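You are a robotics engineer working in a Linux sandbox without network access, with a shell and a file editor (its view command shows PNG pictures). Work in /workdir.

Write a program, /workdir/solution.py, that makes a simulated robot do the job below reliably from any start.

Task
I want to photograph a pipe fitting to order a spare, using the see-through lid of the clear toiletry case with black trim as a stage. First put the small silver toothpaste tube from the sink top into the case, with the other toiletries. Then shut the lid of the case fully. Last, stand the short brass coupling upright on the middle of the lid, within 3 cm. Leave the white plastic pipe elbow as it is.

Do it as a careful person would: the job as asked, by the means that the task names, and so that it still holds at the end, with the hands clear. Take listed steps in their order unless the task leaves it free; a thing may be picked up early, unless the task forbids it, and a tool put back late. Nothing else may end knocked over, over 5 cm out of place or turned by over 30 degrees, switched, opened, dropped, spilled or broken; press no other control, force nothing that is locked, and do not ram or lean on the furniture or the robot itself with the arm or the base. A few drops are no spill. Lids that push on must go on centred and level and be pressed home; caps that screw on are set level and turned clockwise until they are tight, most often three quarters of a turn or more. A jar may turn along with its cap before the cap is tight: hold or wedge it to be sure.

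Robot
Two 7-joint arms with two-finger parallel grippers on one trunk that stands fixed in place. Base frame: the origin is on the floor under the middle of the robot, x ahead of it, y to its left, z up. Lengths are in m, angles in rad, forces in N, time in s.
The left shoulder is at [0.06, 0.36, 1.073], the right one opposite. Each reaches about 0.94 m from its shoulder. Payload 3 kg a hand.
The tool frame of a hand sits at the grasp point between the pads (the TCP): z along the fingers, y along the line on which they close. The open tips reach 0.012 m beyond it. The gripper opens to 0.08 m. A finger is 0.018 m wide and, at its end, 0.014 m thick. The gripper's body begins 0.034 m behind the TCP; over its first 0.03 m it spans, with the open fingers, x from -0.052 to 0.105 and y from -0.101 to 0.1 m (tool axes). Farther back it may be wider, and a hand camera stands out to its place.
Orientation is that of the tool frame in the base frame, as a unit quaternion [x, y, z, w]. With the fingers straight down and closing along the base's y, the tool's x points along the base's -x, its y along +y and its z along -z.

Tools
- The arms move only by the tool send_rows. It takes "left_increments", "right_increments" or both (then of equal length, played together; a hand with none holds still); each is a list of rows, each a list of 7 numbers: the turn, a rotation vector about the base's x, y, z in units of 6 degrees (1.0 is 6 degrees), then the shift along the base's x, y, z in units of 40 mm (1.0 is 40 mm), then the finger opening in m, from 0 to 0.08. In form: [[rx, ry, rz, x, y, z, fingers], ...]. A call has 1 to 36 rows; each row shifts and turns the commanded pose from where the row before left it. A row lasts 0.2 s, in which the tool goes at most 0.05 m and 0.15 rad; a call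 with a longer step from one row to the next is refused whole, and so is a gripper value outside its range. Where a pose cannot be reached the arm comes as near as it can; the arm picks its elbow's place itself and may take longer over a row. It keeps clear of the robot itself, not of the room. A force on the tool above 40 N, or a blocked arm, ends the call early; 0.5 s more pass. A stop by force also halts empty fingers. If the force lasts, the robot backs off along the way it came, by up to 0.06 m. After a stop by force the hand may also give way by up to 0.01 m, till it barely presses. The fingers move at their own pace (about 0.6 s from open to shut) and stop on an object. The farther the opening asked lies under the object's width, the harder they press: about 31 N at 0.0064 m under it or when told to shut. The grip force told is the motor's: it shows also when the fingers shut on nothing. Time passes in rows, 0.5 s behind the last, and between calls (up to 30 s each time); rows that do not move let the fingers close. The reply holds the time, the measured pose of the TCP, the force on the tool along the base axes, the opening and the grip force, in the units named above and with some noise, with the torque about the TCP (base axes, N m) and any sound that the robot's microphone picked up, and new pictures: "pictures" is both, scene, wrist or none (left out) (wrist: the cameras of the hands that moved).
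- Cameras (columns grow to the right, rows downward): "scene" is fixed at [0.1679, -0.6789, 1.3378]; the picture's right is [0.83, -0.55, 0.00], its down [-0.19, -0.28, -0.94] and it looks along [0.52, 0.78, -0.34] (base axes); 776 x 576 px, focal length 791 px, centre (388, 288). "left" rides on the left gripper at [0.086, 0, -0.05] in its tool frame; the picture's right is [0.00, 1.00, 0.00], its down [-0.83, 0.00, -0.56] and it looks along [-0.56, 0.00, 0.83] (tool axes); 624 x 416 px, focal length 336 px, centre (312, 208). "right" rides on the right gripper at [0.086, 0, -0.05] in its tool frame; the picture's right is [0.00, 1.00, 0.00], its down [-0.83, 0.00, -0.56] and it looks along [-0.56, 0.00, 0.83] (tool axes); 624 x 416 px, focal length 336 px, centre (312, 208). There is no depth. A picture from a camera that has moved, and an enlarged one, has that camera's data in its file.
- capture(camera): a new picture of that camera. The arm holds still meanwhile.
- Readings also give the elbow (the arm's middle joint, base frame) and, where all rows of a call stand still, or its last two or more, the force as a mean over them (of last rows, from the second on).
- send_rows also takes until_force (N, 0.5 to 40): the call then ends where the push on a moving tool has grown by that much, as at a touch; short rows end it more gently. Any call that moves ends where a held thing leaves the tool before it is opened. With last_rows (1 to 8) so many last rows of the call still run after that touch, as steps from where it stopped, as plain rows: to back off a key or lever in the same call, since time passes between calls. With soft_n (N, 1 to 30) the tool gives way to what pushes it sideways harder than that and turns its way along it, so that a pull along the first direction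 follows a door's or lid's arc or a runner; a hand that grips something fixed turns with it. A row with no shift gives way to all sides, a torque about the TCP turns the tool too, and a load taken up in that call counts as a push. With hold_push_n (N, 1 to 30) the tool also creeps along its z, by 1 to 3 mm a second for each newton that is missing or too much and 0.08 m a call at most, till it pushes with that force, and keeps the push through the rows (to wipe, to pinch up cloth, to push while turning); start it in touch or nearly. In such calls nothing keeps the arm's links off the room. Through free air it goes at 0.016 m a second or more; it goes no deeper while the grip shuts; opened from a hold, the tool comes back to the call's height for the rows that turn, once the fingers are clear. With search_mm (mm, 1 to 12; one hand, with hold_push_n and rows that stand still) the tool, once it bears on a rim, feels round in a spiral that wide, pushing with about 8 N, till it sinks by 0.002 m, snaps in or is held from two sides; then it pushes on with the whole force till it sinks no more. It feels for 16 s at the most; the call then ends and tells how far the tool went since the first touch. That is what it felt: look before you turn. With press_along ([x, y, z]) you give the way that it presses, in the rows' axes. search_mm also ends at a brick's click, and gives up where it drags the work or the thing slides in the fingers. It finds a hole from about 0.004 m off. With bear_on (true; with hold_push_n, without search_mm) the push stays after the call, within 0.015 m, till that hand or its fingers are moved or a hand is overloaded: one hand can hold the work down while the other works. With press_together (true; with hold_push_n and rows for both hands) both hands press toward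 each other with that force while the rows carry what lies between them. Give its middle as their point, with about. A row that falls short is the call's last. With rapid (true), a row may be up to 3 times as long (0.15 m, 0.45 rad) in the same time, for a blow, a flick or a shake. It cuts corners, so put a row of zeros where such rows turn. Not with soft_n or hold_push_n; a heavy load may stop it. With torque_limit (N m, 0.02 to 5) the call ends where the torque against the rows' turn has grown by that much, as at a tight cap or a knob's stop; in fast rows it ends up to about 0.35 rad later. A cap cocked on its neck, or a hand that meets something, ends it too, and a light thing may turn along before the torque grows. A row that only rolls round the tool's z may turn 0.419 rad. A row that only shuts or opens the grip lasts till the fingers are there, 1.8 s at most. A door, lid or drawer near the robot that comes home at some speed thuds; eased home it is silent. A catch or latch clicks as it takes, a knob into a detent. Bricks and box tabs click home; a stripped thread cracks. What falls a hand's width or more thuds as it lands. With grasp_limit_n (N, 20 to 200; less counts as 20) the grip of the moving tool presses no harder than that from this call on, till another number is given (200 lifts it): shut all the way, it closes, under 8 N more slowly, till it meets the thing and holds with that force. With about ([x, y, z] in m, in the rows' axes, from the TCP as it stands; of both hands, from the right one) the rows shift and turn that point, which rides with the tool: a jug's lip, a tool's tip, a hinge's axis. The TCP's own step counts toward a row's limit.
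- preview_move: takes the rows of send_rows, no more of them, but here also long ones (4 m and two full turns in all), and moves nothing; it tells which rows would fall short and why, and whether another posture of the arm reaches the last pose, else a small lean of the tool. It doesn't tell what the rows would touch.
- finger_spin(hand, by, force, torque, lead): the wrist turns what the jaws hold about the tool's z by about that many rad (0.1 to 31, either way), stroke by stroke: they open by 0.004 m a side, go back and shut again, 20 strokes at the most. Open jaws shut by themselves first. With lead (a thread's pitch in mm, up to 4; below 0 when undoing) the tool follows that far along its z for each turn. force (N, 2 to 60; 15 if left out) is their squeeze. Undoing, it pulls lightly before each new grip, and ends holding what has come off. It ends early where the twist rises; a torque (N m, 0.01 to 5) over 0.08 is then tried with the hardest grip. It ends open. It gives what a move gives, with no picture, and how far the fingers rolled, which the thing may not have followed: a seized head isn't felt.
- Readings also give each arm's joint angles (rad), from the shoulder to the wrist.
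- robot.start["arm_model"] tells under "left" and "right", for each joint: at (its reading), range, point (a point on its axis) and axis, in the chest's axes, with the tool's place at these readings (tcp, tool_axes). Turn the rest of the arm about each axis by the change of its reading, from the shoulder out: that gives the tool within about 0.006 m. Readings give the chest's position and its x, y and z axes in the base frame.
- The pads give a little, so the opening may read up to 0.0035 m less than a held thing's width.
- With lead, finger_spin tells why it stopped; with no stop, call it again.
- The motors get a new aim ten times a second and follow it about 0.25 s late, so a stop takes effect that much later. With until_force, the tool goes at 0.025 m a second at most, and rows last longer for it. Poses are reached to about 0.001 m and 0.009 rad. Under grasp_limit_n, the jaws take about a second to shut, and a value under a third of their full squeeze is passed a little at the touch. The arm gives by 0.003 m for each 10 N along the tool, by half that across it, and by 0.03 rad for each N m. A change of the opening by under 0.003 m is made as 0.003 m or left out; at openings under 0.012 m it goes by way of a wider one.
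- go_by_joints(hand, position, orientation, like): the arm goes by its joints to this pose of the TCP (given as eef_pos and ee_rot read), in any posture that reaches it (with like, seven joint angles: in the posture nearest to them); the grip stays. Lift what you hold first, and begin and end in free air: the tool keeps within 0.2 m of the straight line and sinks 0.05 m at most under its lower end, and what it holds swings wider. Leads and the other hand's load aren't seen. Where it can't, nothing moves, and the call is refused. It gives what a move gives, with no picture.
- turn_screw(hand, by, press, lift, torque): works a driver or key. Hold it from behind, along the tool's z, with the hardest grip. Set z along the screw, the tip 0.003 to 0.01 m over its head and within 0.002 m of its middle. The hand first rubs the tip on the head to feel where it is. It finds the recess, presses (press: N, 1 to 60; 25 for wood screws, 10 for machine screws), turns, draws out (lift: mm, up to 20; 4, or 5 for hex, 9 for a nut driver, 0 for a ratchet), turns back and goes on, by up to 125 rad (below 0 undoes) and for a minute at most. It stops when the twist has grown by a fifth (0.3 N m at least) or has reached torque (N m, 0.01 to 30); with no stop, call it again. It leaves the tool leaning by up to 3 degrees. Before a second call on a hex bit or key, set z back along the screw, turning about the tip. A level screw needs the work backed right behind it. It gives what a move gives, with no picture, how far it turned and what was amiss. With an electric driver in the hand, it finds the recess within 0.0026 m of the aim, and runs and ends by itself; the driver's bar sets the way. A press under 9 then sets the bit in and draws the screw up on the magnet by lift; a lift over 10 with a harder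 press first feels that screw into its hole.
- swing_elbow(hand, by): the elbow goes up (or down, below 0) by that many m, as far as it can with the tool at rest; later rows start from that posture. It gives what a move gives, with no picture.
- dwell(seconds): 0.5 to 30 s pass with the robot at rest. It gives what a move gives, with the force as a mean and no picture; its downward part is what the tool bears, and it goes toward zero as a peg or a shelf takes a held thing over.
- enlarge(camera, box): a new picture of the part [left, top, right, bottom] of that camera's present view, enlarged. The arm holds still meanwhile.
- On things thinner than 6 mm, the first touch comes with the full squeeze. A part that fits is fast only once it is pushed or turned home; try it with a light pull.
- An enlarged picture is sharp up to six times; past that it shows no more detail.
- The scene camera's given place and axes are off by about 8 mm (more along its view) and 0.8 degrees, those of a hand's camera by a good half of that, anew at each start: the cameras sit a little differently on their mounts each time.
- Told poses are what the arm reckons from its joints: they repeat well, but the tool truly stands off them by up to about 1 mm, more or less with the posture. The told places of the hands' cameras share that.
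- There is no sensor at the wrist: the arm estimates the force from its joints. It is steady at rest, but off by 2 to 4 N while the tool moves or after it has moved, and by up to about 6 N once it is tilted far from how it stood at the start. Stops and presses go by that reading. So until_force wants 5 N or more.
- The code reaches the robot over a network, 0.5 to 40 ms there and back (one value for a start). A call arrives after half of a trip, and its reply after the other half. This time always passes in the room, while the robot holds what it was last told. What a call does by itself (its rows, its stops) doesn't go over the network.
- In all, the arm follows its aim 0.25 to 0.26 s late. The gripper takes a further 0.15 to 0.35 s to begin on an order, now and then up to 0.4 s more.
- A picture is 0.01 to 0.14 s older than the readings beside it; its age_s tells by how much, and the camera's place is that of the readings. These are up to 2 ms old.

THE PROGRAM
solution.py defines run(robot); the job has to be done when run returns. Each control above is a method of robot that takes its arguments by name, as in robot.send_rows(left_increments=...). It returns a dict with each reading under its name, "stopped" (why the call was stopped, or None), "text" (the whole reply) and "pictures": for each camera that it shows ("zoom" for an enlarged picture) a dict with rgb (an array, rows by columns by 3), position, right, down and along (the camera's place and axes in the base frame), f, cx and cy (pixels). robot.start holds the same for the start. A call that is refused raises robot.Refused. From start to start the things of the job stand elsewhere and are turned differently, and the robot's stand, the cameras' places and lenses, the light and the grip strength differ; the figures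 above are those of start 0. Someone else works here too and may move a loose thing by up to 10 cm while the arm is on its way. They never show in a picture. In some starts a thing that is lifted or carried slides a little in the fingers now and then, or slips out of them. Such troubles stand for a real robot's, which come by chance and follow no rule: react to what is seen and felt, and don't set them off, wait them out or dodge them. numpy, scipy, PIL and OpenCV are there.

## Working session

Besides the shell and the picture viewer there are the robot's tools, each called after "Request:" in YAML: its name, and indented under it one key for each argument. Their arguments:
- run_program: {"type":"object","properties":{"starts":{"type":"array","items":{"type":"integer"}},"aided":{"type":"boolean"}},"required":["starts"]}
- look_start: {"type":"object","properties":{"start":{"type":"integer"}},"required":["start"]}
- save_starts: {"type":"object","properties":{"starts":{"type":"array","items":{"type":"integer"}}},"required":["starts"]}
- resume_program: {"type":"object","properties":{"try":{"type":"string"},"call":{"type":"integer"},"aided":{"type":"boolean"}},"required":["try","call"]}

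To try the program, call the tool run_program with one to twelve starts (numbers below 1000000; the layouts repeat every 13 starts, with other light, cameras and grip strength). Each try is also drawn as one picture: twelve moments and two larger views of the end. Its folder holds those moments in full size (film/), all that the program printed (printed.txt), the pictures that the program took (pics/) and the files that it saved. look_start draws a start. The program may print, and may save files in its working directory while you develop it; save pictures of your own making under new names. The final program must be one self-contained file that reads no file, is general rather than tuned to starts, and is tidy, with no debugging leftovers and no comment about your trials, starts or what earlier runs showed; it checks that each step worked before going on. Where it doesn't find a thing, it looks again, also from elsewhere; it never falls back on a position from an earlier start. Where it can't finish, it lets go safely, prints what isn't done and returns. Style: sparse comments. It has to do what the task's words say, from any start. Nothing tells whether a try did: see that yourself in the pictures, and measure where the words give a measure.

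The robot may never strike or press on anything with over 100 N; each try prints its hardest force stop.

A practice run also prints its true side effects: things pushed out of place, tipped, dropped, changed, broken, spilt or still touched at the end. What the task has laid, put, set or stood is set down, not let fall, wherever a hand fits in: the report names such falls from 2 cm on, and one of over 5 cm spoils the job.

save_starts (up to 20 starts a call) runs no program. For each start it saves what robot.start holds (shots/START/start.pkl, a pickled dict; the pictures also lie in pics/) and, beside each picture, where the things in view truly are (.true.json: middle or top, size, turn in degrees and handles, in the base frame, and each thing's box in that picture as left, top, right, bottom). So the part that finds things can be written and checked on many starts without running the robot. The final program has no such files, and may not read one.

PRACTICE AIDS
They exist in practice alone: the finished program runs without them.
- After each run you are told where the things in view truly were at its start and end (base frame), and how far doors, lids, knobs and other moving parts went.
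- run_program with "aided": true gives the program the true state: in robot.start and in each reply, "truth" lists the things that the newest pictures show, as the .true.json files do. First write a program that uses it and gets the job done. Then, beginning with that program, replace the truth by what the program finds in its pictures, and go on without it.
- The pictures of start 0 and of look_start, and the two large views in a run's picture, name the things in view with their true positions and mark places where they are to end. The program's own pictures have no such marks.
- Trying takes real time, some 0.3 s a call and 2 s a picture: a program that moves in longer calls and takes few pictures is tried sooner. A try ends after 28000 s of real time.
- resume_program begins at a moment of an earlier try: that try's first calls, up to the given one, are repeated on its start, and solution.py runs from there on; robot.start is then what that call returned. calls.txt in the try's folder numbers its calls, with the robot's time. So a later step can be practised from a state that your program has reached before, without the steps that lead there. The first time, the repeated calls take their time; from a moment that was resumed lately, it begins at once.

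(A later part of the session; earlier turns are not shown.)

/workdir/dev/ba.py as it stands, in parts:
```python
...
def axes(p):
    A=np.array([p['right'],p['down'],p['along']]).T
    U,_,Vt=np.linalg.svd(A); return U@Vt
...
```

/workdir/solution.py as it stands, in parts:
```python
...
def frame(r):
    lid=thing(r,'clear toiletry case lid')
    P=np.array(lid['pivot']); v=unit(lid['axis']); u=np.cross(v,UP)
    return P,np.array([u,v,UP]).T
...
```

```bash
cd /workdir; cat > dev/base.py <<'E'
import numpy as np
import cv2
from scipy.optimize import least_squares, minimize
from scipy.spatial import ConvexHull
from scipy.spatial.transform import Rotation as Rot

MM = 0.001
UP = np.array([0.0, 0.0, 1.0])
DOWN = np.diag([-1.0, 1.0, -1.0])
CAM_AT = np.array([0.086, 0.0, -0.051])
CAM_AXES = np.array([[0, 1, 0], [-0.8270, 0, -0.5622], [-0.5622, 0, 0.8270]]).T
rad = np.radians


def unit(v):
    v = np.asarray(v, float)
    return v / np.linalg.norm(v)


def turn(vector):
    return Rot.from_rotvec(vector).as_matrix()


def heading(v):
    return np.arctan2(v[1], v[0])


def level(angle):
    return np.array([np.cos(angle), np.sin(angle), 0.0])


def join(tilt, yaw):
    return turn(tilt) @ turn(UP * yaw) @ DOWN


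def split(R):
    """Tool orientation as tilt vector and yaw, the yaw unwrapped into the wrist's range."""
    axis = np.cross(-UP, R[:, 2])
    n = np.linalg.norm(axis)
    tilt = axis / n * np.arctan2(n, -R[2, 2]) if n > 1e-9 else np.zeros(3)
    yaw = heading((turn(-tilt) @ R @ DOWN)[:, 0])
    return tilt, (yaw + rad(120)) % (2 * np.pi) - rad(120)


def leaning(yaw, lean, roll=0.0):
    """Hand that faces along yaw with its camera behind, leaning back and rolled sideways."""
    return turn(UP * yaw) @ turn([roll, 0, 0]) @ turn([0, -lean, 0]) @ DOWN


def looking(camera, target, yaw):
    along = unit(target - camera)
    right = level(yaw + np.pi / 2)
    right = unit(right - along * (along @ right))
    R = Rot.from_matrix(np.array([right, np.cross(along, right), along]).T @ CAM_AXES.T).as_matrix()
    return camera - R @ CAM_AT, R


class Arm:
    def __init__(self, robot, side):
        self.robot, self.side = robot, side
        self.read(robot.start)
        self.grip = min(self.opening, 0.08)

    def read(self, reply):
        self.reply = reply
        self.p = np.array(reply[self.side + '_eef_pos'])
        self.R = Rot.from_quat(reply[self.side + '_ee_rot']).as_matrix()
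        self.opening = reply[self.side + '_opening']
        self.force = np.array(reply[self.side + '_contact_force'])
        return reply

    def rows(self, way, step, swing):
        rows, p, R = [], self.p, self.R
        for p2, R2 in way:
            (t0, y0), (t1, y1) = split(R), split(R2)
            angle = np.hypot(np.linalg.norm(t1 - t0), y1 - y0)
            n = max(1, int(np.ceil(max(np.linalg.norm(p2 - p) / step, angle / swing))))
            for k in range(1, n + 1):
                Rk = join(t0 + (t1 - t0) * k / n, y0 + (y1 - y0) * k / n)
                spin = Rot.from_matrix(Rk @ R.T).as_rotvec() / rad(6)
                rows.append([float(x) for x in (*spin, *((p2 - p) / n / 0.04), self.grip)])
                R = Rk
            p = p2
        return rows

    def send(self, rows, **options):
        self.text = ''
        for i in range(0, len(rows), 36):
            self.read(self.robot.send_rows(**{self.side + '_increments': rows[i:i + 36]}, **options))
            self.text += self.reply['text']
            if self.reply['stopped']:
                break
        return self.reply

    def follow(self, way, grip=None, step=0.035, swing=0.12, **options):
        """Goes through the poses; true if the last one was reached."""
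        if grip is not None:
            self.grip = grip
        self.send(self.rows(way, step, swing), **options)
        p, R = way[-1]
        return (not self.reply['stopped'] and np.linalg.norm(self.p - p) < 4 * MM
                and Rot.from_matrix(self.R @ R.T).magnitude() < 0.04)

    def move(self, p, R=None, **options):
        return self.follow([(p, self.R if R is None else R)], **options)

    def fingers(self, grip, **options):
        self.grip = float(np.clip(grip, 0, 0.08))
        self.send([[0, 0, 0, 0, 0, 0, self.grip]], **options)
        return self.opening


def corners(xs, ys, zs):
    return [(x, y, z) for x in xs for y in ys for z in zs]


def hand_parts(opening):
    """Corner points of the hand's convex parts in the tool frame."""
    half = opening / 2 / MM
    body = [(18, 95, -34), (21, 101, -43), (29, 98, -90), (32, 85, -110)]
    finger = [(9, 0, 12), (9, 14.5, 12), (9, 0, -8), (10.5, 26.5, -22), (10.5, 26.5, -34), (10.5, 10, -34)]
    parts = [[c for x, y, z in body for c in corners((-x, x), (-y, y), (z,))],
             corners((-52, -28), (-16, 16), (-86, -48)),
             [(x, y, z) for x, z in [(93, -48), (107, -69), (85, -85), (70, -64)] for y in (-14, 14)],
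             corners((-45, 45), (-90, 90), (-230, -108))]
    parts += [[(sx * x, side * (half + y), z) for x, y, z in finger for sx in (1, -1)] for side in (1, -1)]
    return [np.array(part) * MM for part in parts]


class Solid:
    def __init__(self, parts):
        self.points = np.vstack(parts)
        self.faces = [np.unique(ConvexHull(part).equations.round(6), axis=0) for part in parts]

    def gaps(self, p, R, cloud):
        local = (cloud - p) @ R
        return np.min([(local @ f[:, :3].T + f[:, 3]).max(1) for f in self.faces], axis=0)

    def lowest(self, p, R):
        return p[2] + (self.points @ R[2]).min()


class Case:
    """Pose of the case. Its frame, in mm: origin mid-hinge, u to the back, v along the hinge, z up."""

    def __init__(self, hinge, yaw, angle):
        self.hinge, self.yaw, self.angle = np.array(hinge, float), yaw, angle
        self.axes = turn(UP * yaw)

    def at(self, *uvz):
        return self.hinge + np.stack(np.broadcast_arrays(*uvz), -1) * MM @ self.axes.T

    def local(self, p):
        return (p - self.hinge) @ self.axes / MM

    def on_lid(self, out, v, height, angle=None):
        angle = self.angle if angle is None else angle
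        c, s = np.cos(angle), np.sin(angle)
        return self.at(-out * c + height * s, v, out * s + height * c)

    def cloud(self):
        v, u, bar = np.linspace(-94, 94, 40), np.linspace(-68, 2, 15), np.linspace(-29, 29, 13)
        dome = np.interp(abs(v), [0, 35, 62, 78, 94], [24, 24, 22, 16, 0])
        pieces = [self.on_lid(a, v, h) for a in np.linspace(0, 72, 15) for h in (0, dome)]
        pieces += [self.on_lid(82 + 8 * np.cos(t), bar, -8 + 8 * np.sin(t)) for t in np.arange(8) * np.pi / 4]
        for z in np.linspace(-2, -95, 12):
            w = np.interp(-z, [0, 50], [2, 9])
            pieces += [self.at(-67.5 - w, v, z), self.at(1.5 + w, v, z), self.at(u, -95 - w, z), self.at(u, 95 + w, z)]
        return np.vstack(pieces)
E
cat > dev/a1.py <<'E'

import pickle
def thing(r,name):
    for t in r.get('truth',[]):
        if t['name']==name: return t
TRUE={}
def note(arm,tag):
    r=arm.reply
    out=[]
    for n in ['travel toothpaste','brass coupling','clear toiletry case','clear toiletry case lid']:
        t=thing(r,n)
        if t:
            d={k:t[k] for k in('centre','yaw','tilt','now','pivot') if k in t and not(k=='centre' and 'pivot' in t)}
            if TRUE.get(n+'_')!=d: out.append(n.split()[-1]+' '+' '.join(str(x) for x in d.values()))
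            TRUE[n]=t;TRUE[n+'_']=d
    extra=[x[:130] for x in arm.text.split('\n') if x and not x.startswith(('left','right','chest','clock'))]
    print('%5.1f %-9s'%(r['clock'],tag),arm.p.round(4),'F',arm.force.round(0),'op',arm.opening,'|',' | '.join(out),*extra)
def tcase():
    l=TRUE['clear toiletry case lid']; return Case(l['pivot'],heading(l['axis'])-np.pi/2,rad(l['now']))
def ttube():
    t=TRUE['travel toothpaste']; return np.array(t['centre']),level(rad(t['yaw']))
def tcoup(): return np.array(TRUE['brass coupling']['centre'])
def coup_cloud(c): return np.array([c+level(a)*0.0115+UP*z for a in np.arange(12)*np.pi/6 for z in(-0.008,0.004,0.017)])
DATA=[]
def shot(arm,tag):
    r=arm.read(arm.robot.capture(camera='right')); arm.text=''
    DATA.append((tag,r['pictures']['right'],arm.p,arm.R,arm.opening,r['truth'])); note(arm,tag)
def tube_grasp(c,d,case,coup):
    cloud=np.vstack([case.cloud(),coup_cloud(coup)]); H=Solid(hand_parts(0.045)); best=None
    for sign,s0 in((1,0.055),(-1,0.061)):
        far=d*sign; yaw=heading(far)
        if -rad(120)>yaw or yaw<-rad(90): 
            if (yaw+2*np.pi)>rad(212): continue
        for lean in(15,8,0,25):
          for roll in(0,8,-8,15,-15):
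            R=leaning(yaw,rad(lean),rad(roll)); p=c-far*s0+UP*0.005
            gap=min(min(H.gaps(p+UP*h,R,cloud).min() for h in(0,0.02,0.05)),0.012)
            score=gap*1000-abs(lean-15)*0.1-abs(roll)*0.3-(sign<0)*1-abs(split(R)[1]-1.3)*0.5
            if best is None or score>best[0]: best=(score,p,R,far,s0,lean,roll,gap)
    return best[1:]
def run(robot):
    arm=Arm(robot,'right'); left=Arm(robot,'left'); arm.text=''; note(arm,'start')
    try: job(robot,arm,left)
    finally: pickle.dump(DATA,open('data.pkl','wb'))
def job(robot,arm,left):
    left.move(np.array([0.42,0.40,1.30]))
    for cam,tg,yaw in[((0.50,-0.05,1.25),(0.58,0.0,0.85),0),((0.50,0.08,1.17),(0.66,0.02,0.88),-0.3),((0.58,-0.16,1.20),(0.62,0.02,0.86),1.3)]:
        arm.move(*looking(np.array(cam),np.array(tg),yaw)); shot(arm,'survey')
    for attempt in range(3):
        case=tcase();c,d=ttube()
        p,R,far,s,lean,roll,gap=tube_grasp(c,d,case,tcoup()); print('grasp',s,lean,roll,round(gap,4),np.degrees(split(R)[1]).round())
        ok=arm.follow([(p+UP*0.22,R),(p+UP*0.10,R)],grip=0.045); shot(arm,'above')
        if np.linalg.norm(ttube()[0]-c)>0.002: print('MOVED'); continue
        arm.move(p+UP*0.04,R); note(arm,'low')
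        if np.linalg.norm(ttube()[0]-c)>0.002: print('MOVED low'); continue
        arm.move(p,R,step=0.02); note(arm,'at')
        if np.linalg.norm(ttube()[0]-c)>0.002: print('MOVED at'); arm.move(p+UP*0.1); continue
        break
    arm.fingers(0); note(arm,'grip')
    T0=turn(UP*heading(far))@turn([rad(roll),0,0]); Rrel=T0.T@arm.R; prel=T0.T@(arm.p-c)
    def inhand(): print('      in hand',(arm.R.T@(ttube()[0]-arm.p)*1000).round(0))
    inhand()
    arm.move(p+UP*0.02,step=0.015); shot(arm,'lifted'); inhand()
    cen,e=((-31,3,2),(-2,24,-46)) if s<0.058 else ((-32,0,0),(-2,20,-42))
    T=case.axes@Rot.from_euler('ZYX',[90+e[0],e[1],e[2]],degrees=True).as_matrix()
    Rr=T@Rrel; pr=case.at(*cen)+T@prel; B=case.axes
    arm.follow([(np.r_[p[:2],case.hinge[2]+0.03],R),(pr+B@[-0.12,0,0.07],Rr)]); note(arm,'carry'); inhand()
    arm.move(pr+B@[-0.03,0,0.06],Rr); shot(arm,'pre'); inhand()
    arm.move(pr,Rr,step=0.01); note(arm,'in'); inhand(); print('      tube in case',case.local(ttube()[0]).round())
    arm.fingers(arm.opening+0.007); note(arm,'open'); print('      tube in case',case.local(ttube()[0]).round())
    arm.move(arm.p+B@[-0.035,0,0.045],step=0.015); note(arm,'out'); print('      tube in case',case.local(ttube()[0]).round())
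    for cam,tg,yaw in[((-190,0,210),(-30,0,0),0),((-120,-140,200),(-30,0,0),1.0)]:
        arm.move(*looking(case.at(*cam),case.at(*tg),case.yaw+yaw),grip=0.08); shot(arm,'case')
    case=tcase(); B=case.axes; a0=case.angle
    H=lambda tilt: join(-B[:,1]*rad(tilt),case.yaw+np.pi/2)
    arm.move(case.on_lid(140,-5,-20),H(22),grip=0.035); shot(arm,'overlid')
    arm.move(case.on_lid(88,-5,-10),H(22),step=0.01); note(arm,'handle')
    arm.fingers(0,grasp_limit_n=20); note(arm,'pinch')
    for ths in((86,80,73,66),(59,52,45,38)):
        way=[]
        for th in ths:
            k=(np.degrees(a0)-th)/(np.degrees(a0)-38)
            way.append((case.on_lid(88+2*np.cos(rad(th)),-5,-10+2*k,rad(th)),H(22+26*k)))
        arm.follow(way,step=0.005,swing=0.04); note(arm,'arc')
    arm.fingers(0.03,grasp_limit_n=200); note(arm,'letgo')
    arm.move(case.on_lid(112,-5,-8,rad(38)),step=0.01)
    R=H(20); ty=B@np.array([np.cos(rad(20)),0,np.sin(rad(20))])
    tip=lambda th,gap: case.on_lid(82,-5,-8,rad(th))-R[:,2]*(0.020+gap/1000)-ty*0.004
    arm.move(tip(38,15),R,grip=0.0); shot(arm,'overbar')
    arm.follow([(tip(th,0),R) for th in(38,30,22)],step=0.005); note(arm,'push')
    arm.follow([(tip(th,0),R) for th in(14,8,4)],step=0.005); note(arm,'push')
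    for k in range(9):
        arm.move(tip(2,-1.5*k),R,step=0.002); note(arm,'press')
        if 'click' in arm.text or arm.force[2]>30: break
    arm.move(tip(0,45),R,step=0.015); note(arm,'off')
    for cam,tg,yaw in[((-120,-140,200),(-30,0,0),1.0),((-230,0,170),(-60,0,-20),0)]:
        arm.move(*looking(case.at(*cam),case.at(*tg),case.yaw+yaw),grip=0.08); shot(arm,'shut')
    for attempt in range(3):
        case=tcase(); c=tcoup(); cloud=case.cloud(); Hd=Solid(hand_parts(0.05)); best=None
        for lean in(20,25,30):
            for yaw in(0,-20,20,-40,40):
                R=leaning(case.yaw+rad(yaw),rad(lean)); p=c+UP*0.005
                gap=min(Hd.gaps(p,R,cloud).min(),0.02); sc=gap*1000-lean*0.1-abs(yaw)*0.05
                if best is None or sc>best[0]: best=(sc,R,lean,yaw,gap)
        _,R,lean,yaw,gap=best; print('coupling grasp',lean,yaw,gap)
        if gap<0.002: return
        arm.move(p-R[:,2]*0.10,R,grip=0.05); shot(arm,'above')
        if np.linalg.norm(tcoup()-c)>0.002: print('MOVED'); continue
        arm.move(p-R[:,2]*0.04,R); note(arm,'low')
        if np.linalg.norm(tcoup()-c)>0.002: print('MOVED low'); continue
        arm.move(p,R,step=0.02); note(arm,'at')
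        if np.linalg.norm(tcoup()-c)>0.002: print('MOVED at'); arm.move(p+UP*0.1); continue
        break
    arm.fingers(0); note(arm,'grip')
    def inhand(): print('      in hand',((tcoup()-arm.p)*1000).round(0))
    arm.move(p-R[:,2]*0.02,R); shot(arm,'lifted'); inhand()
    Rp=leaning(case.yaw,rad(lean)); top=case.at(-33,0,23.5+22)
    arm.follow([(p-R[:,2]*0.17,R),(top+UP*0.02-case.axes[:,0]*0.07,Rp)]); note(arm,'carry'); inhand()
    arm.move(top+UP*0.012,Rp); shot(arm,'overtop'); inhand()
    arm.move(top-UP*0.012,Rp,step=0.002,until_force=5); note(arm,'down'); inhand(); print('      on lid',case.local(tcoup()).round())
    arm.fingers(0.045); note(arm,'open')
    arm.move(arm.p-Rp[:,2]*0.06,step=0.02); shot(arm,'placed'); print('      on lid',tcase().local(tcoup()).round())
    arm.move(*looking(case.at(-120,-140,200),case.at(-30,0,20),case.yaw+1),grip=0.08); shot(arm,'end')
E
cat dev/base.py dev/a1.py > solution.py; python3 -c "import solution"
```

```text
(no output)
```

Request:
run_program:
  starts: [0,1,2]
  aided: true

```text
start 0: the program crashed; ended at 5 s after 3 calls; force stops 0; side effects: none; picture: runs/010_start0/film.png
truly, at the start (base frame, m): travel toothpaste middle [0.582, -0.067, 0.855], turned 33.0 degrees; clear toiletry case middle [0.765, -0.048, 0.907], turned -77.0 degrees; clear toiletry case lid middle [0.804, -0.016, 0.993], turned to 92.3 degrees (shut 0.0, open 95.0); brass coupling middle [0.446, -0.029, 0.861], turned -170.0 degrees; bathroom window middle [0.956, -0.233, 1.246], slid to 0.0 (shut 0.0, open 0.46); sink cold tap middle [0.832, 0.146, 0.927], turned to 0.0 degrees (shut 0.0, open 80.0); soap dispenser pump middle [0.806, 0.412, 1.002], slid to -0.0 (shut 0.0, open 0.014); sink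 hot tap middle [0.832, 0.265, 0.927], turned to 0.0 degrees (shut 0.0, open 80.0); pop-up rod middle [0.858, 0.206, 0.926], slid to -0.0 (shut 0.0, open 0.03); small hairbrush middle [0.737, -0.043, 0.9], turned -78.0 degrees; toothbrush case middle [0.768, -0.023, 0.889], turned -72.0 degrees; travel spray middle [0.738, -0.034, 0.876], turned -73.0 degrees; oval sponge middle [0.823, 0.331, 0.877]; soap dispenser middle [0.814, 0.407, 0.919], turned -125.0 degrees
truly, at the end (base frame, m): travel toothpaste middle [0.582, -0.067, 0.855], turned 33.0 degrees; clear toiletry case middle [0.765, -0.048, 0.907], turned -77.0 degrees; clear toiletry case lid middle [0.804, -0.016, 0.993], turned to 92.3 degrees (shut 0.0, open 95.0); brass coupling middle [0.446, -0.029, 0.861], turned -170.0 degrees; small hairbrush middle [0.737, -0.043, 0.9], turned -78.0 degrees; shower curtain middle [0.372, 0.601, 1.049], its own corners [[0.069, 0.602, 0.171], [0.705, 0.587, 0.171], [0.68, 0.627, 1.93], [0.1, 0.667, 1.93]], 3% lying open; travel spray middle [0.738, -0.034, 0.876], turned -73.0 degrees; toothbrush case middle [0.768, -0.023, 0.889], turned -72.0 degrees; sink cold tap middle [0.832, 0.146, 0.927], turned to 0.0 degrees (shut 0.0, open 80.0); artificial cactus middle [0.476, -0.296, 0.872], turned -94.0 degrees; bathroom window middle [0.956, -0.233, 1.246], slid to 0.0 (shut 0.0, open 0.46)
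truly, parts that move: clear toiletry case lid turns from 0 (shut) to 95 (open) degrees: 92.3 at the start, 92.3 to 92.3 on the way, 92.3 at the end; bathroom window slides from 0 (shut) to 460 (open) mm: 0 at the start, 0 to 0 on the way, 0 at the end; sink cold tap turns from 0 (shut) to 80 (open) degrees: 0 at the start, 0 to 0 on the way, 0 at the end; soap dispenser pump slides from 0 (shut) to 14 (open) mm: -0 at the start, -0 to -0 on the way, -0 at the end; sink hot tap turns from 0 (shut) to 80 (open) degrees: 0 at the start, 0 to 0 on the way, 0 at the end; pop-up rod slides from 0 (shut) to 30 (open) mm: -0 at the start, -0 to -0 on the way, -0 at the end
  0.0 start     [ 0.5846 -0.3146  1.267 ] F [0. 0. 0.] op 0.08 | toothpaste [0.582, -0.067, 0.855] 33.0 0 | coupling [0.446, -0.029, 0.861] -170.0 0 | case [0.765, -0.048, 0.907] -77.0 0 | lid 92.3 [0.794, -0.021, 0.957]
Traceback (most recent call last):
  File "solution.py", line 212, in run
    try: job(robot,arm,left)
         ~~~^^^^^^^^^^^^^^^^
  File "solution.py", line 217, in job
    arm.move(*looking(np.array(cam),np.array(tg),yaw)); shot(arm,'survey')
                                                        ~~~~^^^^^^^^^^^^^^
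  File "solution.py", line 195, in shot
    r=arm.read(arm.robot.capture(camera='right')); arm.text=''
  File "solution.py", line 66, in read
    self.p = np.array(reply[self.side + '_eef_pos'])
                      ~~~~~^^^^^^^^^^^^^^^^^^^^^^^^
KeyError: 'right_eef_pos'

start 1: the program crashed; ended at 4 s after 3 calls; force stops 0; side effects: none; picture: runs/010_start1/film.png
truly, at the start (base frame, m): travel toothpaste middle [0.528, -0.056, 0.855], turned 179.0 degrees; clear toiletry case middle [0.715, 0.002, 0.907], turned -77.0 degrees; clear toiletry case lid middle [0.754, 0.034, 0.993], turned to 92.3 degrees (shut 0.0, open 95.0); brass coupling middle [0.624, -0.009, 0.861], turned 157.0 degrees; bathroom window middle [0.906, -0.183, 1.246], slid to 0.0 (shut 0.0, open 0.46); sink cold tap middle [0.782, 0.196, 0.927], turned to 0.0 degrees (shut 0.0, open 80.0); small hairbrush middle [0.687, 0.007, 0.9], turned -78.0 degrees; sink hot tap middle [0.782, 0.315, 0.927], turned to 0.0 degrees (shut 0.0, open 80.0); soap dispenser pump middle [0.756, 0.462, 1.002], slid to -0.0 (shut 0.0, open 0.014); pop-up rod middle [0.808, 0.256, 0.926], slid to -0.0 (shut 0.0, open 0.03); toothbrush case middle [0.718, 0.027, 0.889], turned -72.0 degrees; travel spray middle [0.688, 0.016, 0.876], turned -73.0 degrees
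truly, at the end (base frame, m): travel toothpaste middle [0.528, -0.056, 0.855], turned 179.0 degrees; clear toiletry case middle [0.715, 0.002, 0.907], turned -77.0 degrees; clear toiletry case lid middle [0.754, 0.034, 0.993], turned to 92.3 degrees (shut 0.0, open 95.0); brass coupling middle [0.624, -0.009, 0.861], turned 157.0 degrees; small hairbrush middle [0.687, 0.007, 0.9], turned -78.0 degrees; travel spray middle [0.688, 0.016, 0.876], turned -73.0 degrees; toothbrush case middle [0.718, 0.027, 0.889], turned -72.0 degrees; shower curtain middle [0.322, 0.651, 1.049], its own corners [[0.019, 0.652, 0.171], [0.655, 0.637, 0.171], [0.63, 0.677, 1.93], [0.05, 0.717, 1.93]], 3% lying open; bathroom window middle [0.906, -0.183, 1.246], slid to 0.0 (shut 0.0, open 0.46); sink cold tap middle [0.782, 0.196, 0.927], turned to 0.0 degrees (shut 0.0, open 80.0); artificial cactus middle [0.426, -0.246, 0.872], turned -94.0 degrees
truly, parts that move: clear toiletry case lid turns from 0 (shut) to 95 (open) degrees: 92.3 at the start, 92.3 to 92.3 on the way, 92.3 at the end; bathroom window slides from 0 (shut) to 460 (open) mm: 0 at the start, 0 to 0 on the way, 0 at the end; sink cold tap turns from 0 (shut) to 80 (open) degrees: 0 at the start, 0 to 0 on the way, 0 at the end; sink hot tap turns from 0 (shut) to 80 (open) degrees: 0 at the start, 0 to 0 on the way, 0 at the end; soap dispenser pump slides from 0 (shut) to 14 (open) mm: -0 at the start, -0 to -0 on the way, -0 at the end; pop-up rod slides from 0 (shut) to 30 (open) mm: -0 at the start, -0 to -0 on the way, -0 at the end
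  0.0 start     [ 0.5613 -0.2384  1.2685] F [0. 0. 0.] op 0.08 | toothpaste [0.528, -0.056, 0.855] 179.0 0 | coupling [0.624, -0.009, 0.861] 157.0 0 | case [0.715, 0.002, 0.907] -77.0 0 | lid 92.3 [0.744, 0.029, 0.957]
Traceback (most recent call last):
  File "solution.py", line 212, in run
    try: job(robot,arm,left)
         ~~~^^^^^^^^^^^^^^^^
  File "solution.py", line 217, in job
    arm.move(*looking(np.array(cam),np.array(tg),yaw)); shot(arm,'survey')
                                                        ~~~~^^^^^^^^^^^^^^
  File "solution.py", line 195, in shot
    r=arm.read(arm.robot.capture(camera='right')); arm.text=''
  File "solution.py", line 66, in read
    self.p = np.array(reply[self.side + '_eef_pos'])
                      ~~~~~^^^^^^^^^^^^^^^^^^^^^^^^
KeyError: 'right_eef_pos'

start 2: the program crashed; ended at 4 s after 3 calls; force stops 0; side effects: none; picture: runs/010_start2/film.png
truly, at the start (base frame, m): travel toothpaste middle [0.549, -0.033, 0.855], turned 159.0 degrees; clear toiletry case middle [0.665, 0.002, 0.907], turned -77.0 degrees; clear toiletry case lid middle [0.704, 0.034, 0.993], turned to 92.3 degrees (shut 0.0, open 95.0); brass coupling middle [0.351, 0.017, 0.861], turned -38.0 degrees; bathroom window middle [0.856, -0.183, 1.246], slid to 0.0 (shut 0.0, open 0.46); sink cold tap middle [0.732, 0.197, 0.927], turned to 0.0 degrees (shut 0.0, open 80.0); soap dispenser pump middle [0.706, 0.462, 1.002], slid to -0.0 (shut 0.0, open 0.014); sink hot tap middle [0.732, 0.315, 0.927], turned to 0.0 degrees (shut 0.0, open 80.0); pop-up rod middle [0.758, 0.256, 0.926], slid to -0.0 (shut 0.0, open 0.03); small hairbrush middle [0.637, 0.007, 0.9], turned -78.0 degrees
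truly, at the end (base frame, m): travel toothpaste middle [0.549, -0.033, 0.855], turned 159.0 degrees; clear toiletry case middle [0.665, 0.002, 0.907], turned -77.0 degrees; clear toiletry case lid middle [0.704, 0.034, 0.993], turned to 92.3 degrees (shut 0.0, open 95.0); brass coupling middle [0.351, 0.017, 0.861], turned -38.0 degrees; small hairbrush middle [0.637, 0.007, 0.9], turned -78.0 degrees; toothbrush case middle [0.668, 0.027, 0.889], turned -72.0 degrees; travel spray middle [0.638, 0.016, 0.876], turned -73.0 degrees; bathroom window middle [0.856, -0.183, 1.246], slid to 0.0 (shut 0.0, open 0.46); sink cold tap middle [0.732, 0.197, 0.927], turned to 0.0 degrees (shut 0.0, open 80.0); shower curtain middle [0.272, 0.652, 1.049], its own corners [[-0.031, 0.652, 0.171], [0.605, 0.637, 0.171], [0.58, 0.677, 1.93], [0.0, 0.717, 1.93]], 3% lying open; soap dispenser pump middle [0.706, 0.462, 1.002], slid to -0.0 (shut 0.0, open 0.014); pop-up rod middle [0.758, 0.256, 0.926], slid to -0.0 (shut 0.0, open 0.03)
truly, parts that move: clear toiletry case lid turns from 0 (shut) to 95 (open) degrees: 92.3 at the start, 92.3 to 92.3 on the way, 92.3 at the end; bathroom window slides from 0 (shut) to 460 (open) mm: 0 at the start, 0 to 0 on the way, 0 at the end; sink cold tap turns from 0 (shut) to 80 (open) degrees: 0 at the start, 0 to 0 on the way, 0 at the end; soap dispenser pump slides from 0 (shut) to 14 (open) mm: -0 at the start, -0 to -0 on the way, -0 at the end; sink hot tap turns from 0 (shut) to 80 (open) degrees: 0 at the start, 0 to 0 on the way, 0 at the end; pop-up rod slides from 0 (shut) to 30 (open) mm: -0 at the start, -0 to -0 on the way, -0 at the end
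  0.0 start     [ 0.4556 -0.1674  1.2916] F [0. 0. 0.] op 0.08 | toothpaste [0.549, -0.033, 0.855] 159.0 0 | coupling [0.351, 0.017, 0.861] -38.0 0 | case [0.665, 0.002, 0.907] -77.0 0 | lid 92.3 [0.694, 0.029, 0.957]
Traceback (most recent call last):
  File "solution.py", line 212, in run
    try: job(robot,arm,left)
         ~~~^^^^^^^^^^^^^^^^
  File "solution.py", line 217, in job
    arm.move(*looking(np.array(cam),np.array(tg),yaw)); shot(arm,'survey')
                                                        ~~~~^^^^^^^^^^^^^^
  File "solution.py", line 195, in shot
    r=arm.read(arm.robot.capture(camera='right')); arm.text=''
  File "solution.py", line 66, in read
    self.p = np.array(reply[self.side + '_eef_pos'])
                      ~~~~~^^^^^^^^^^^^^^^^^^^^^^^^
KeyError: 'right_eef_pos'
```

```bash
cd /workdir; python3 - <<'E'
s=open('dev/a1.py').read()
s=s.replace("r=arm.read(arm.robot.capture(camera='right')); arm.text=''","r=arm.robot.capture(camera='right'); arm.reply=dict(arm.reply,truth=r['truth'])")
s=s.replace("import pickle\n","import pickle,builtins\nLOG=[]\ndef print(*a): LOG.append(' '.join(str(x) for x in a))\n")
s=s.replace("finally: pickle.dump(DATA,open('data.pkl','wb'))","finally: pickle.dump(DATA,open('data.pkl','wb')); open('log.txt','w').write('\\n'.join(LOG)+'\\n')")
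open('dev/a1.py','w').write(s)
E
cat dev/base.py dev/a1.py > solution.py; python3 -c "import solution"
```

```text
(no output)
```

Request:
run_program:
  starts: [0]
  aided: true

```text
start 0: the program ran to its end; ended at 78 s after 59 calls; force stops 0; side effects: none; picture: runs/011_start0/film.png
truly, at the start (base frame, m): travel toothpaste middle [0.582, -0.067, 0.855], turned 33.0 degrees; clear toiletry case middle [0.765, -0.048, 0.907], turned -77.0 degrees; clear toiletry case lid middle [0.804, -0.016, 0.993], turned to 92.3 degrees (shut 0.0, open 95.0); brass coupling middle [0.446, -0.029, 0.861], turned -170.0 degrees; bathroom window middle [0.956, -0.233, 1.246], slid to 0.0 (shut 0.0, open 0.46); sink cold tap middle [0.832, 0.146, 0.927], turned to 0.0 degrees (shut 0.0, open 80.0); soap dispenser pump middle [0.806, 0.412, 1.002], slid to -0.0 (shut 0.0, open 0.014); sink hot tap middle [0.832, 0.265, 0.927], turned to 0.0 degrees (shut 0.0, open 80.0); pop-up rod middle [0.858, 0.206, 0.926], slid to -0.0 (shut 0.0, open 0.03); small hairbrush middle [0.737, -0.043, 0.9], turned -78.0 degrees; toothbrush case middle [0.768, -0.023, 0.889], turned -72.0 degrees; travel spray middle [0.738, -0.034, 0.876], turned -73.0 degrees; oval sponge middle [0.823, 0.331, 0.877]; soap dispenser middle [0.814, 0.407, 0.919], turned -125.0 degrees
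truly, at the end (base frame, m): travel toothpaste middle [0.751, -0.038, 0.919], turned 104.0 degrees; clear toiletry case middle [0.769, -0.048, 0.907], turned -77.0 degrees; clear toiletry case lid middle [0.763, -0.026, 0.967], turned to -0.0 degrees (shut 0.0, open 95.0); brass coupling middle [0.766, -0.028, 0.996], turned -169.0 degrees; small hairbrush middle [0.741, -0.042, 0.899], turned -79.0 degrees; toothbrush case middle [0.776, -0.021, 0.889], turned -71.0 degrees; travel spray middle [0.743, -0.033, 0.876], turned -73.0 degrees; bathroom window middle [0.956, -0.233, 1.246], slid to 0.0 (shut 0.0, open 0.46); sink cold tap middle [0.832, 0.146, 0.927], turned to 0.0 degrees (shut 0.0, open 80.0); shower curtain middle [0.372, 0.601, 1.049], its own corners [[0.069, 0.602, 0.171], [0.705, 0.587, 0.171], [0.68, 0.627, 1.93], [0.1, 0.667, 1.93]], 3% lying open; pop-up rod middle [0.858, 0.206, 0.926], slid to -0.0 (shut 0.0, open 0.03); sink hot tap middle [0.832, 0.265, 0.927], turned to 0.0 degrees (shut 0.0, open 80.0)
truly, parts that move: clear toiletry case lid turns from 0 (shut) to 95 (open) degrees: 92.3 at the start, 0 to 92.4 on the way, -0 at the end; bathroom window slides from 0 (shut) to 460 (open) mm: 0 at the start, 0 to 0 on the way, 0 at the end; sink cold tap turns from 0 (shut) to 80 (open) degrees: 0 at the start, 0 to 0 on the way, 0 at the end; soap dispenser pump slides from 0 (shut) to 14 (open) mm: -0 at the start, -0 to -0 on the way, -0 at the end; sink hot tap turns from 0 (shut) to 80 (open) degrees: 0 at the start, 0 to 0 on the way, 0 at the end; pop-up rod slides from 0 (shut) to 30 (open) mm: -0 at the start, -0 to -0 on the way, -0 at the end; pop-up stopper slides from 0 (shut) to 12 (open) mm: 0 at the start, 0 to 0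 on the way, 0 at the end; right vanity door turns from 0 (shut) to 105 (open) degrees: 0 at the start, 0 to 0 on the way, 0 at the end
```

```bash
cd /workdir; cat runs/011_start0/log.txt | cut -c1-250
```

```text
  0.0 start     [ 0.5846 -0.3146  1.267 ] F [0. 0. 0.] op 0.08 | toothpaste [0.582, -0.067, 0.855] 33.0 0 | coupling [0.446, -0.029, 0.861] -170.0 0 | case [0.765, -0.048, 0.907] -77.0 0 | lid 92.3 [0.794, -0.021, 0.957]
  4.7 survey    [ 0.559  -0.0389  1.1704] F [ 1. -0. -1.] op 0.08 | 
  6.2 survey    [0.5788 0.053  1.1134] F [ 0. -0. -1.] op 0.08 | 
  9.7 survey    [ 0.5997 -0.0819  1.139 ] F [-0.  2. -1.] op 0.08 | 
grasp 0.055 8 0 0.012 33.0
 12.5 above     [ 0.5359 -0.0969  0.9606] F [-1.  0.  1.] op 0.0451 | 
 13.5 low       [ 0.5354 -0.0961  0.8997] F [-0.  1.  0.] op 0.0451 | 
 14.4 at        [ 0.5359 -0.0975  0.8604] F [1. 0. 1.] op 0.0451 | 
 16.2 grip      [ 0.5362 -0.0978  0.8602] F [1. 0. 1.] op 0.0259 | toothpaste [0.582, -0.068, 0.855] 33.0 0
      in hand [-53.  -0.  13.]
 17.1 lifted    [ 0.5359 -0.0968  0.8798] F [ 1.  1. -2.] op 0.0259 | toothpaste [0.582, -0.067, 0.875] 33.0 0
      in hand [-54.  -0.  12.]
 21.3 carry     [ 0.6522 -0.0996  1.0561] F [ 0. -1.  1.] op 0.0259 | toothpaste [0.646, -0.051, 1.03] 101.0 50
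      in hand [-54.   1.  13.]
 22.6 pre       [ 0.7394 -0.0805  1.0446] F [1. 1. 1.] op 0.0259 | toothpaste [0.734, -0.032, 1.019] 101.0 51
      in hand [-54.  -0.  13.]
 24.5 in        [ 0.7692 -0.0731  0.9856] F [1. 0. 3.] op 0.0259 | toothpaste [0.764, -0.025, 0.96] 101.0 51
      in hand [-53.  -0.  13.]
      tube in case [-30.   3.   3.]
 25.5 open      [ 0.769  -0.073   0.9856] F [ 0. -0.  3.] op 0.033 | toothpaste [0.746, -0.039, 0.919] 104.0 47 | lid 92.4 [0.794, -0.021, 0.957]
      tube in case [-51.  -7. -38.]
 26.8 out       [ 0.735  -0.081   1.0299] F [2. 1. 2.] op 0.033 | 
      tube in case [-51.  -7. -38.]
 30.7 case      [ 0.6959 -0.0437  1.1207] F [-0. -1. -2.] op 0.08 | 
 33.1 case      [ 0.7389 -0.0977  1.1143] F [-0.  1. -1.] op 0.08 | 
 35.0 overlid   [ 0.7818 -0.0286  1.0966] F [ 0. -1.  1.] op 0.0346 | 
 36.8 handle    [ 0.7885 -0.0278  1.0462] F [1. 0. 2.] op 0.0346 | 
 38.3 pinch     [ 0.7887 -0.0281  1.0464] F [ 1. -0.  1.] op 0.0179 | toothpaste [0.747, -0.039, 0.919] 104.0 47 | lid 91.4 [0.794, -0.021, 0.957]
 41.3 arc       [ 0.7521 -0.0353  1.0341] F [ 1. -0.  2.] op 0.0163 | toothpaste [0.746, -0.038, 0.919] 104.0 47 | case [0.765, -0.048, 0.908] -77.0 0 | lid 65.4 [0.793, -0.02, 0.957]
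 44.2 arc       [ 0.7221 -0.0427  1.0077] F [2. 2. 5.] op 0.0157 | toothpaste [0.746, -0.039, 0.919] 104.0 47 | case [0.764, -0.049, 0.908] -77.0 0 | lid 38.2 [0.793, -0.021, 0.957]
 45.4 letgo     [ 0.7213 -0.0432  1.0059] F [ 1. -0.  3.] op 0.0298 | case [0.765, -0.049, 0.907] -77.0 0 | lid 37.7 [0.793, -0.021, 0.957]
 48.1 overbar   [ 0.7118 -0.044   1.0335] F [-0. -0.  1.] op 0.0 | 
 50.7 push      [ 0.7072 -0.0465  0.9972] F [ 1. -1.  2.] op 0.0 | toothpaste [0.75, -0.038, 0.919] 104.0 47 | case [0.769, -0.048, 0.907] -77.0 0 | lid 20.1 [0.798, -0.021, 0.957]
 52.6 push      [ 0.7049 -0.0459  0.9725] F [0. 1. 2.] op 0.0 | toothpaste [0.751, -0.038, 0.919] 104.0 47 | lid 2.5 [0.798, -0.021, 0.957]
 53.5 press     [ 0.7046 -0.0458  0.9712] F [-0.  1.  6.] op 0.0 | toothpaste [0.75, -0.038, 0.919] 104.0 47 | case [0.769, -0.048, 0.908] -77.0 0 | lid 1.9 [0.798, -0.021, 0.957]
 54.4 press     [ 0.7049 -0.046   0.9687] F [-1.  2.  6.] op 0.0 | lid 0.6 [0.798, -0.021, 0.957] heard: click
 55.6 off       [ 0.6902 -0.0515  1.0053] F [0. 1. 0.] op 0.0 | toothpaste [0.751, -0.038, 0.919] 104.0 47 | case [0.769, -0.048, 0.907] -77.0 0 | lid 0.0 [0.798, -0.021, 0.957]
 57.3 shut      [ 0.7385 -0.0983  1.1152] F [-0.  0. -1.] op 0.0797 | 
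 59.7 shut      [ 0.659  -0.0519  1.0877] F [ 1. -1.  0.] op 0.0797 | 
coupling grasp 20 0 0.02
 62.0 above     [ 0.4123 -0.0363  0.9599] F [1. 0. 1.] op 0.0499 | 
 63.0 low       [ 0.4333 -0.0322  0.903 ] F [-1. -1.  2.] op 0.0499 | 
 63.9 at        [ 0.4459 -0.029   0.866 ] F [-0.  1.  1.] op 0.0499 | 
 65.5 grip      [ 0.446  -0.0291  0.8659] F [0. 1. 1.] op 0.0221 | 
 66.2 lifted    [ 0.4399 -0.0304  0.8849] F [ 0.  1. -0.] op 0.0221 | coupling [0.44, -0.031, 0.88] -170.0 1
      in hand [ 0. -1. -5.]
 69.6 carry     [ 0.6973 -0.0438  1.023 ] F [-1.  1.  0.] op 0.0221 | coupling [0.698, -0.044, 1.018] -169.0 1
      in hand [ 1. -0. -5.]
 70.7 overtop   [ 0.7645 -0.0279  1.0137] F [-0. -0.  0.] op 0.0221 | coupling [0.765, -0.028, 1.009] -169.0 0
      in hand [ 1. -0. -5.]
 73.3 down      [ 0.7659 -0.0274  1.0005] F [ 1. -0.  3.] op 0.0221 | coupling [0.766, -0.028, 0.996] -169.0 0 stopped in row 10 (right hand): the force on the tool changed by as much as was asked; the commanded pose now lies on the row's li
      in hand [ 0. -1. -4.]
      on lid [-33.   0.  39.]
 74.5 open      [ 0.7659 -0.0274  1.0005] F [ 1. -0.  2.] op 0.0451 | 
 75.6 placed    [ 0.7457 -0.0324  1.0567] F [-0. -1. -0.] op 0.0451 | 
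      on lid [-33.   0.  39.]
 77.9 end       [ 0.7429 -0.0967  1.1195] F [-0.  0.  0.] op 0.08 | 
```

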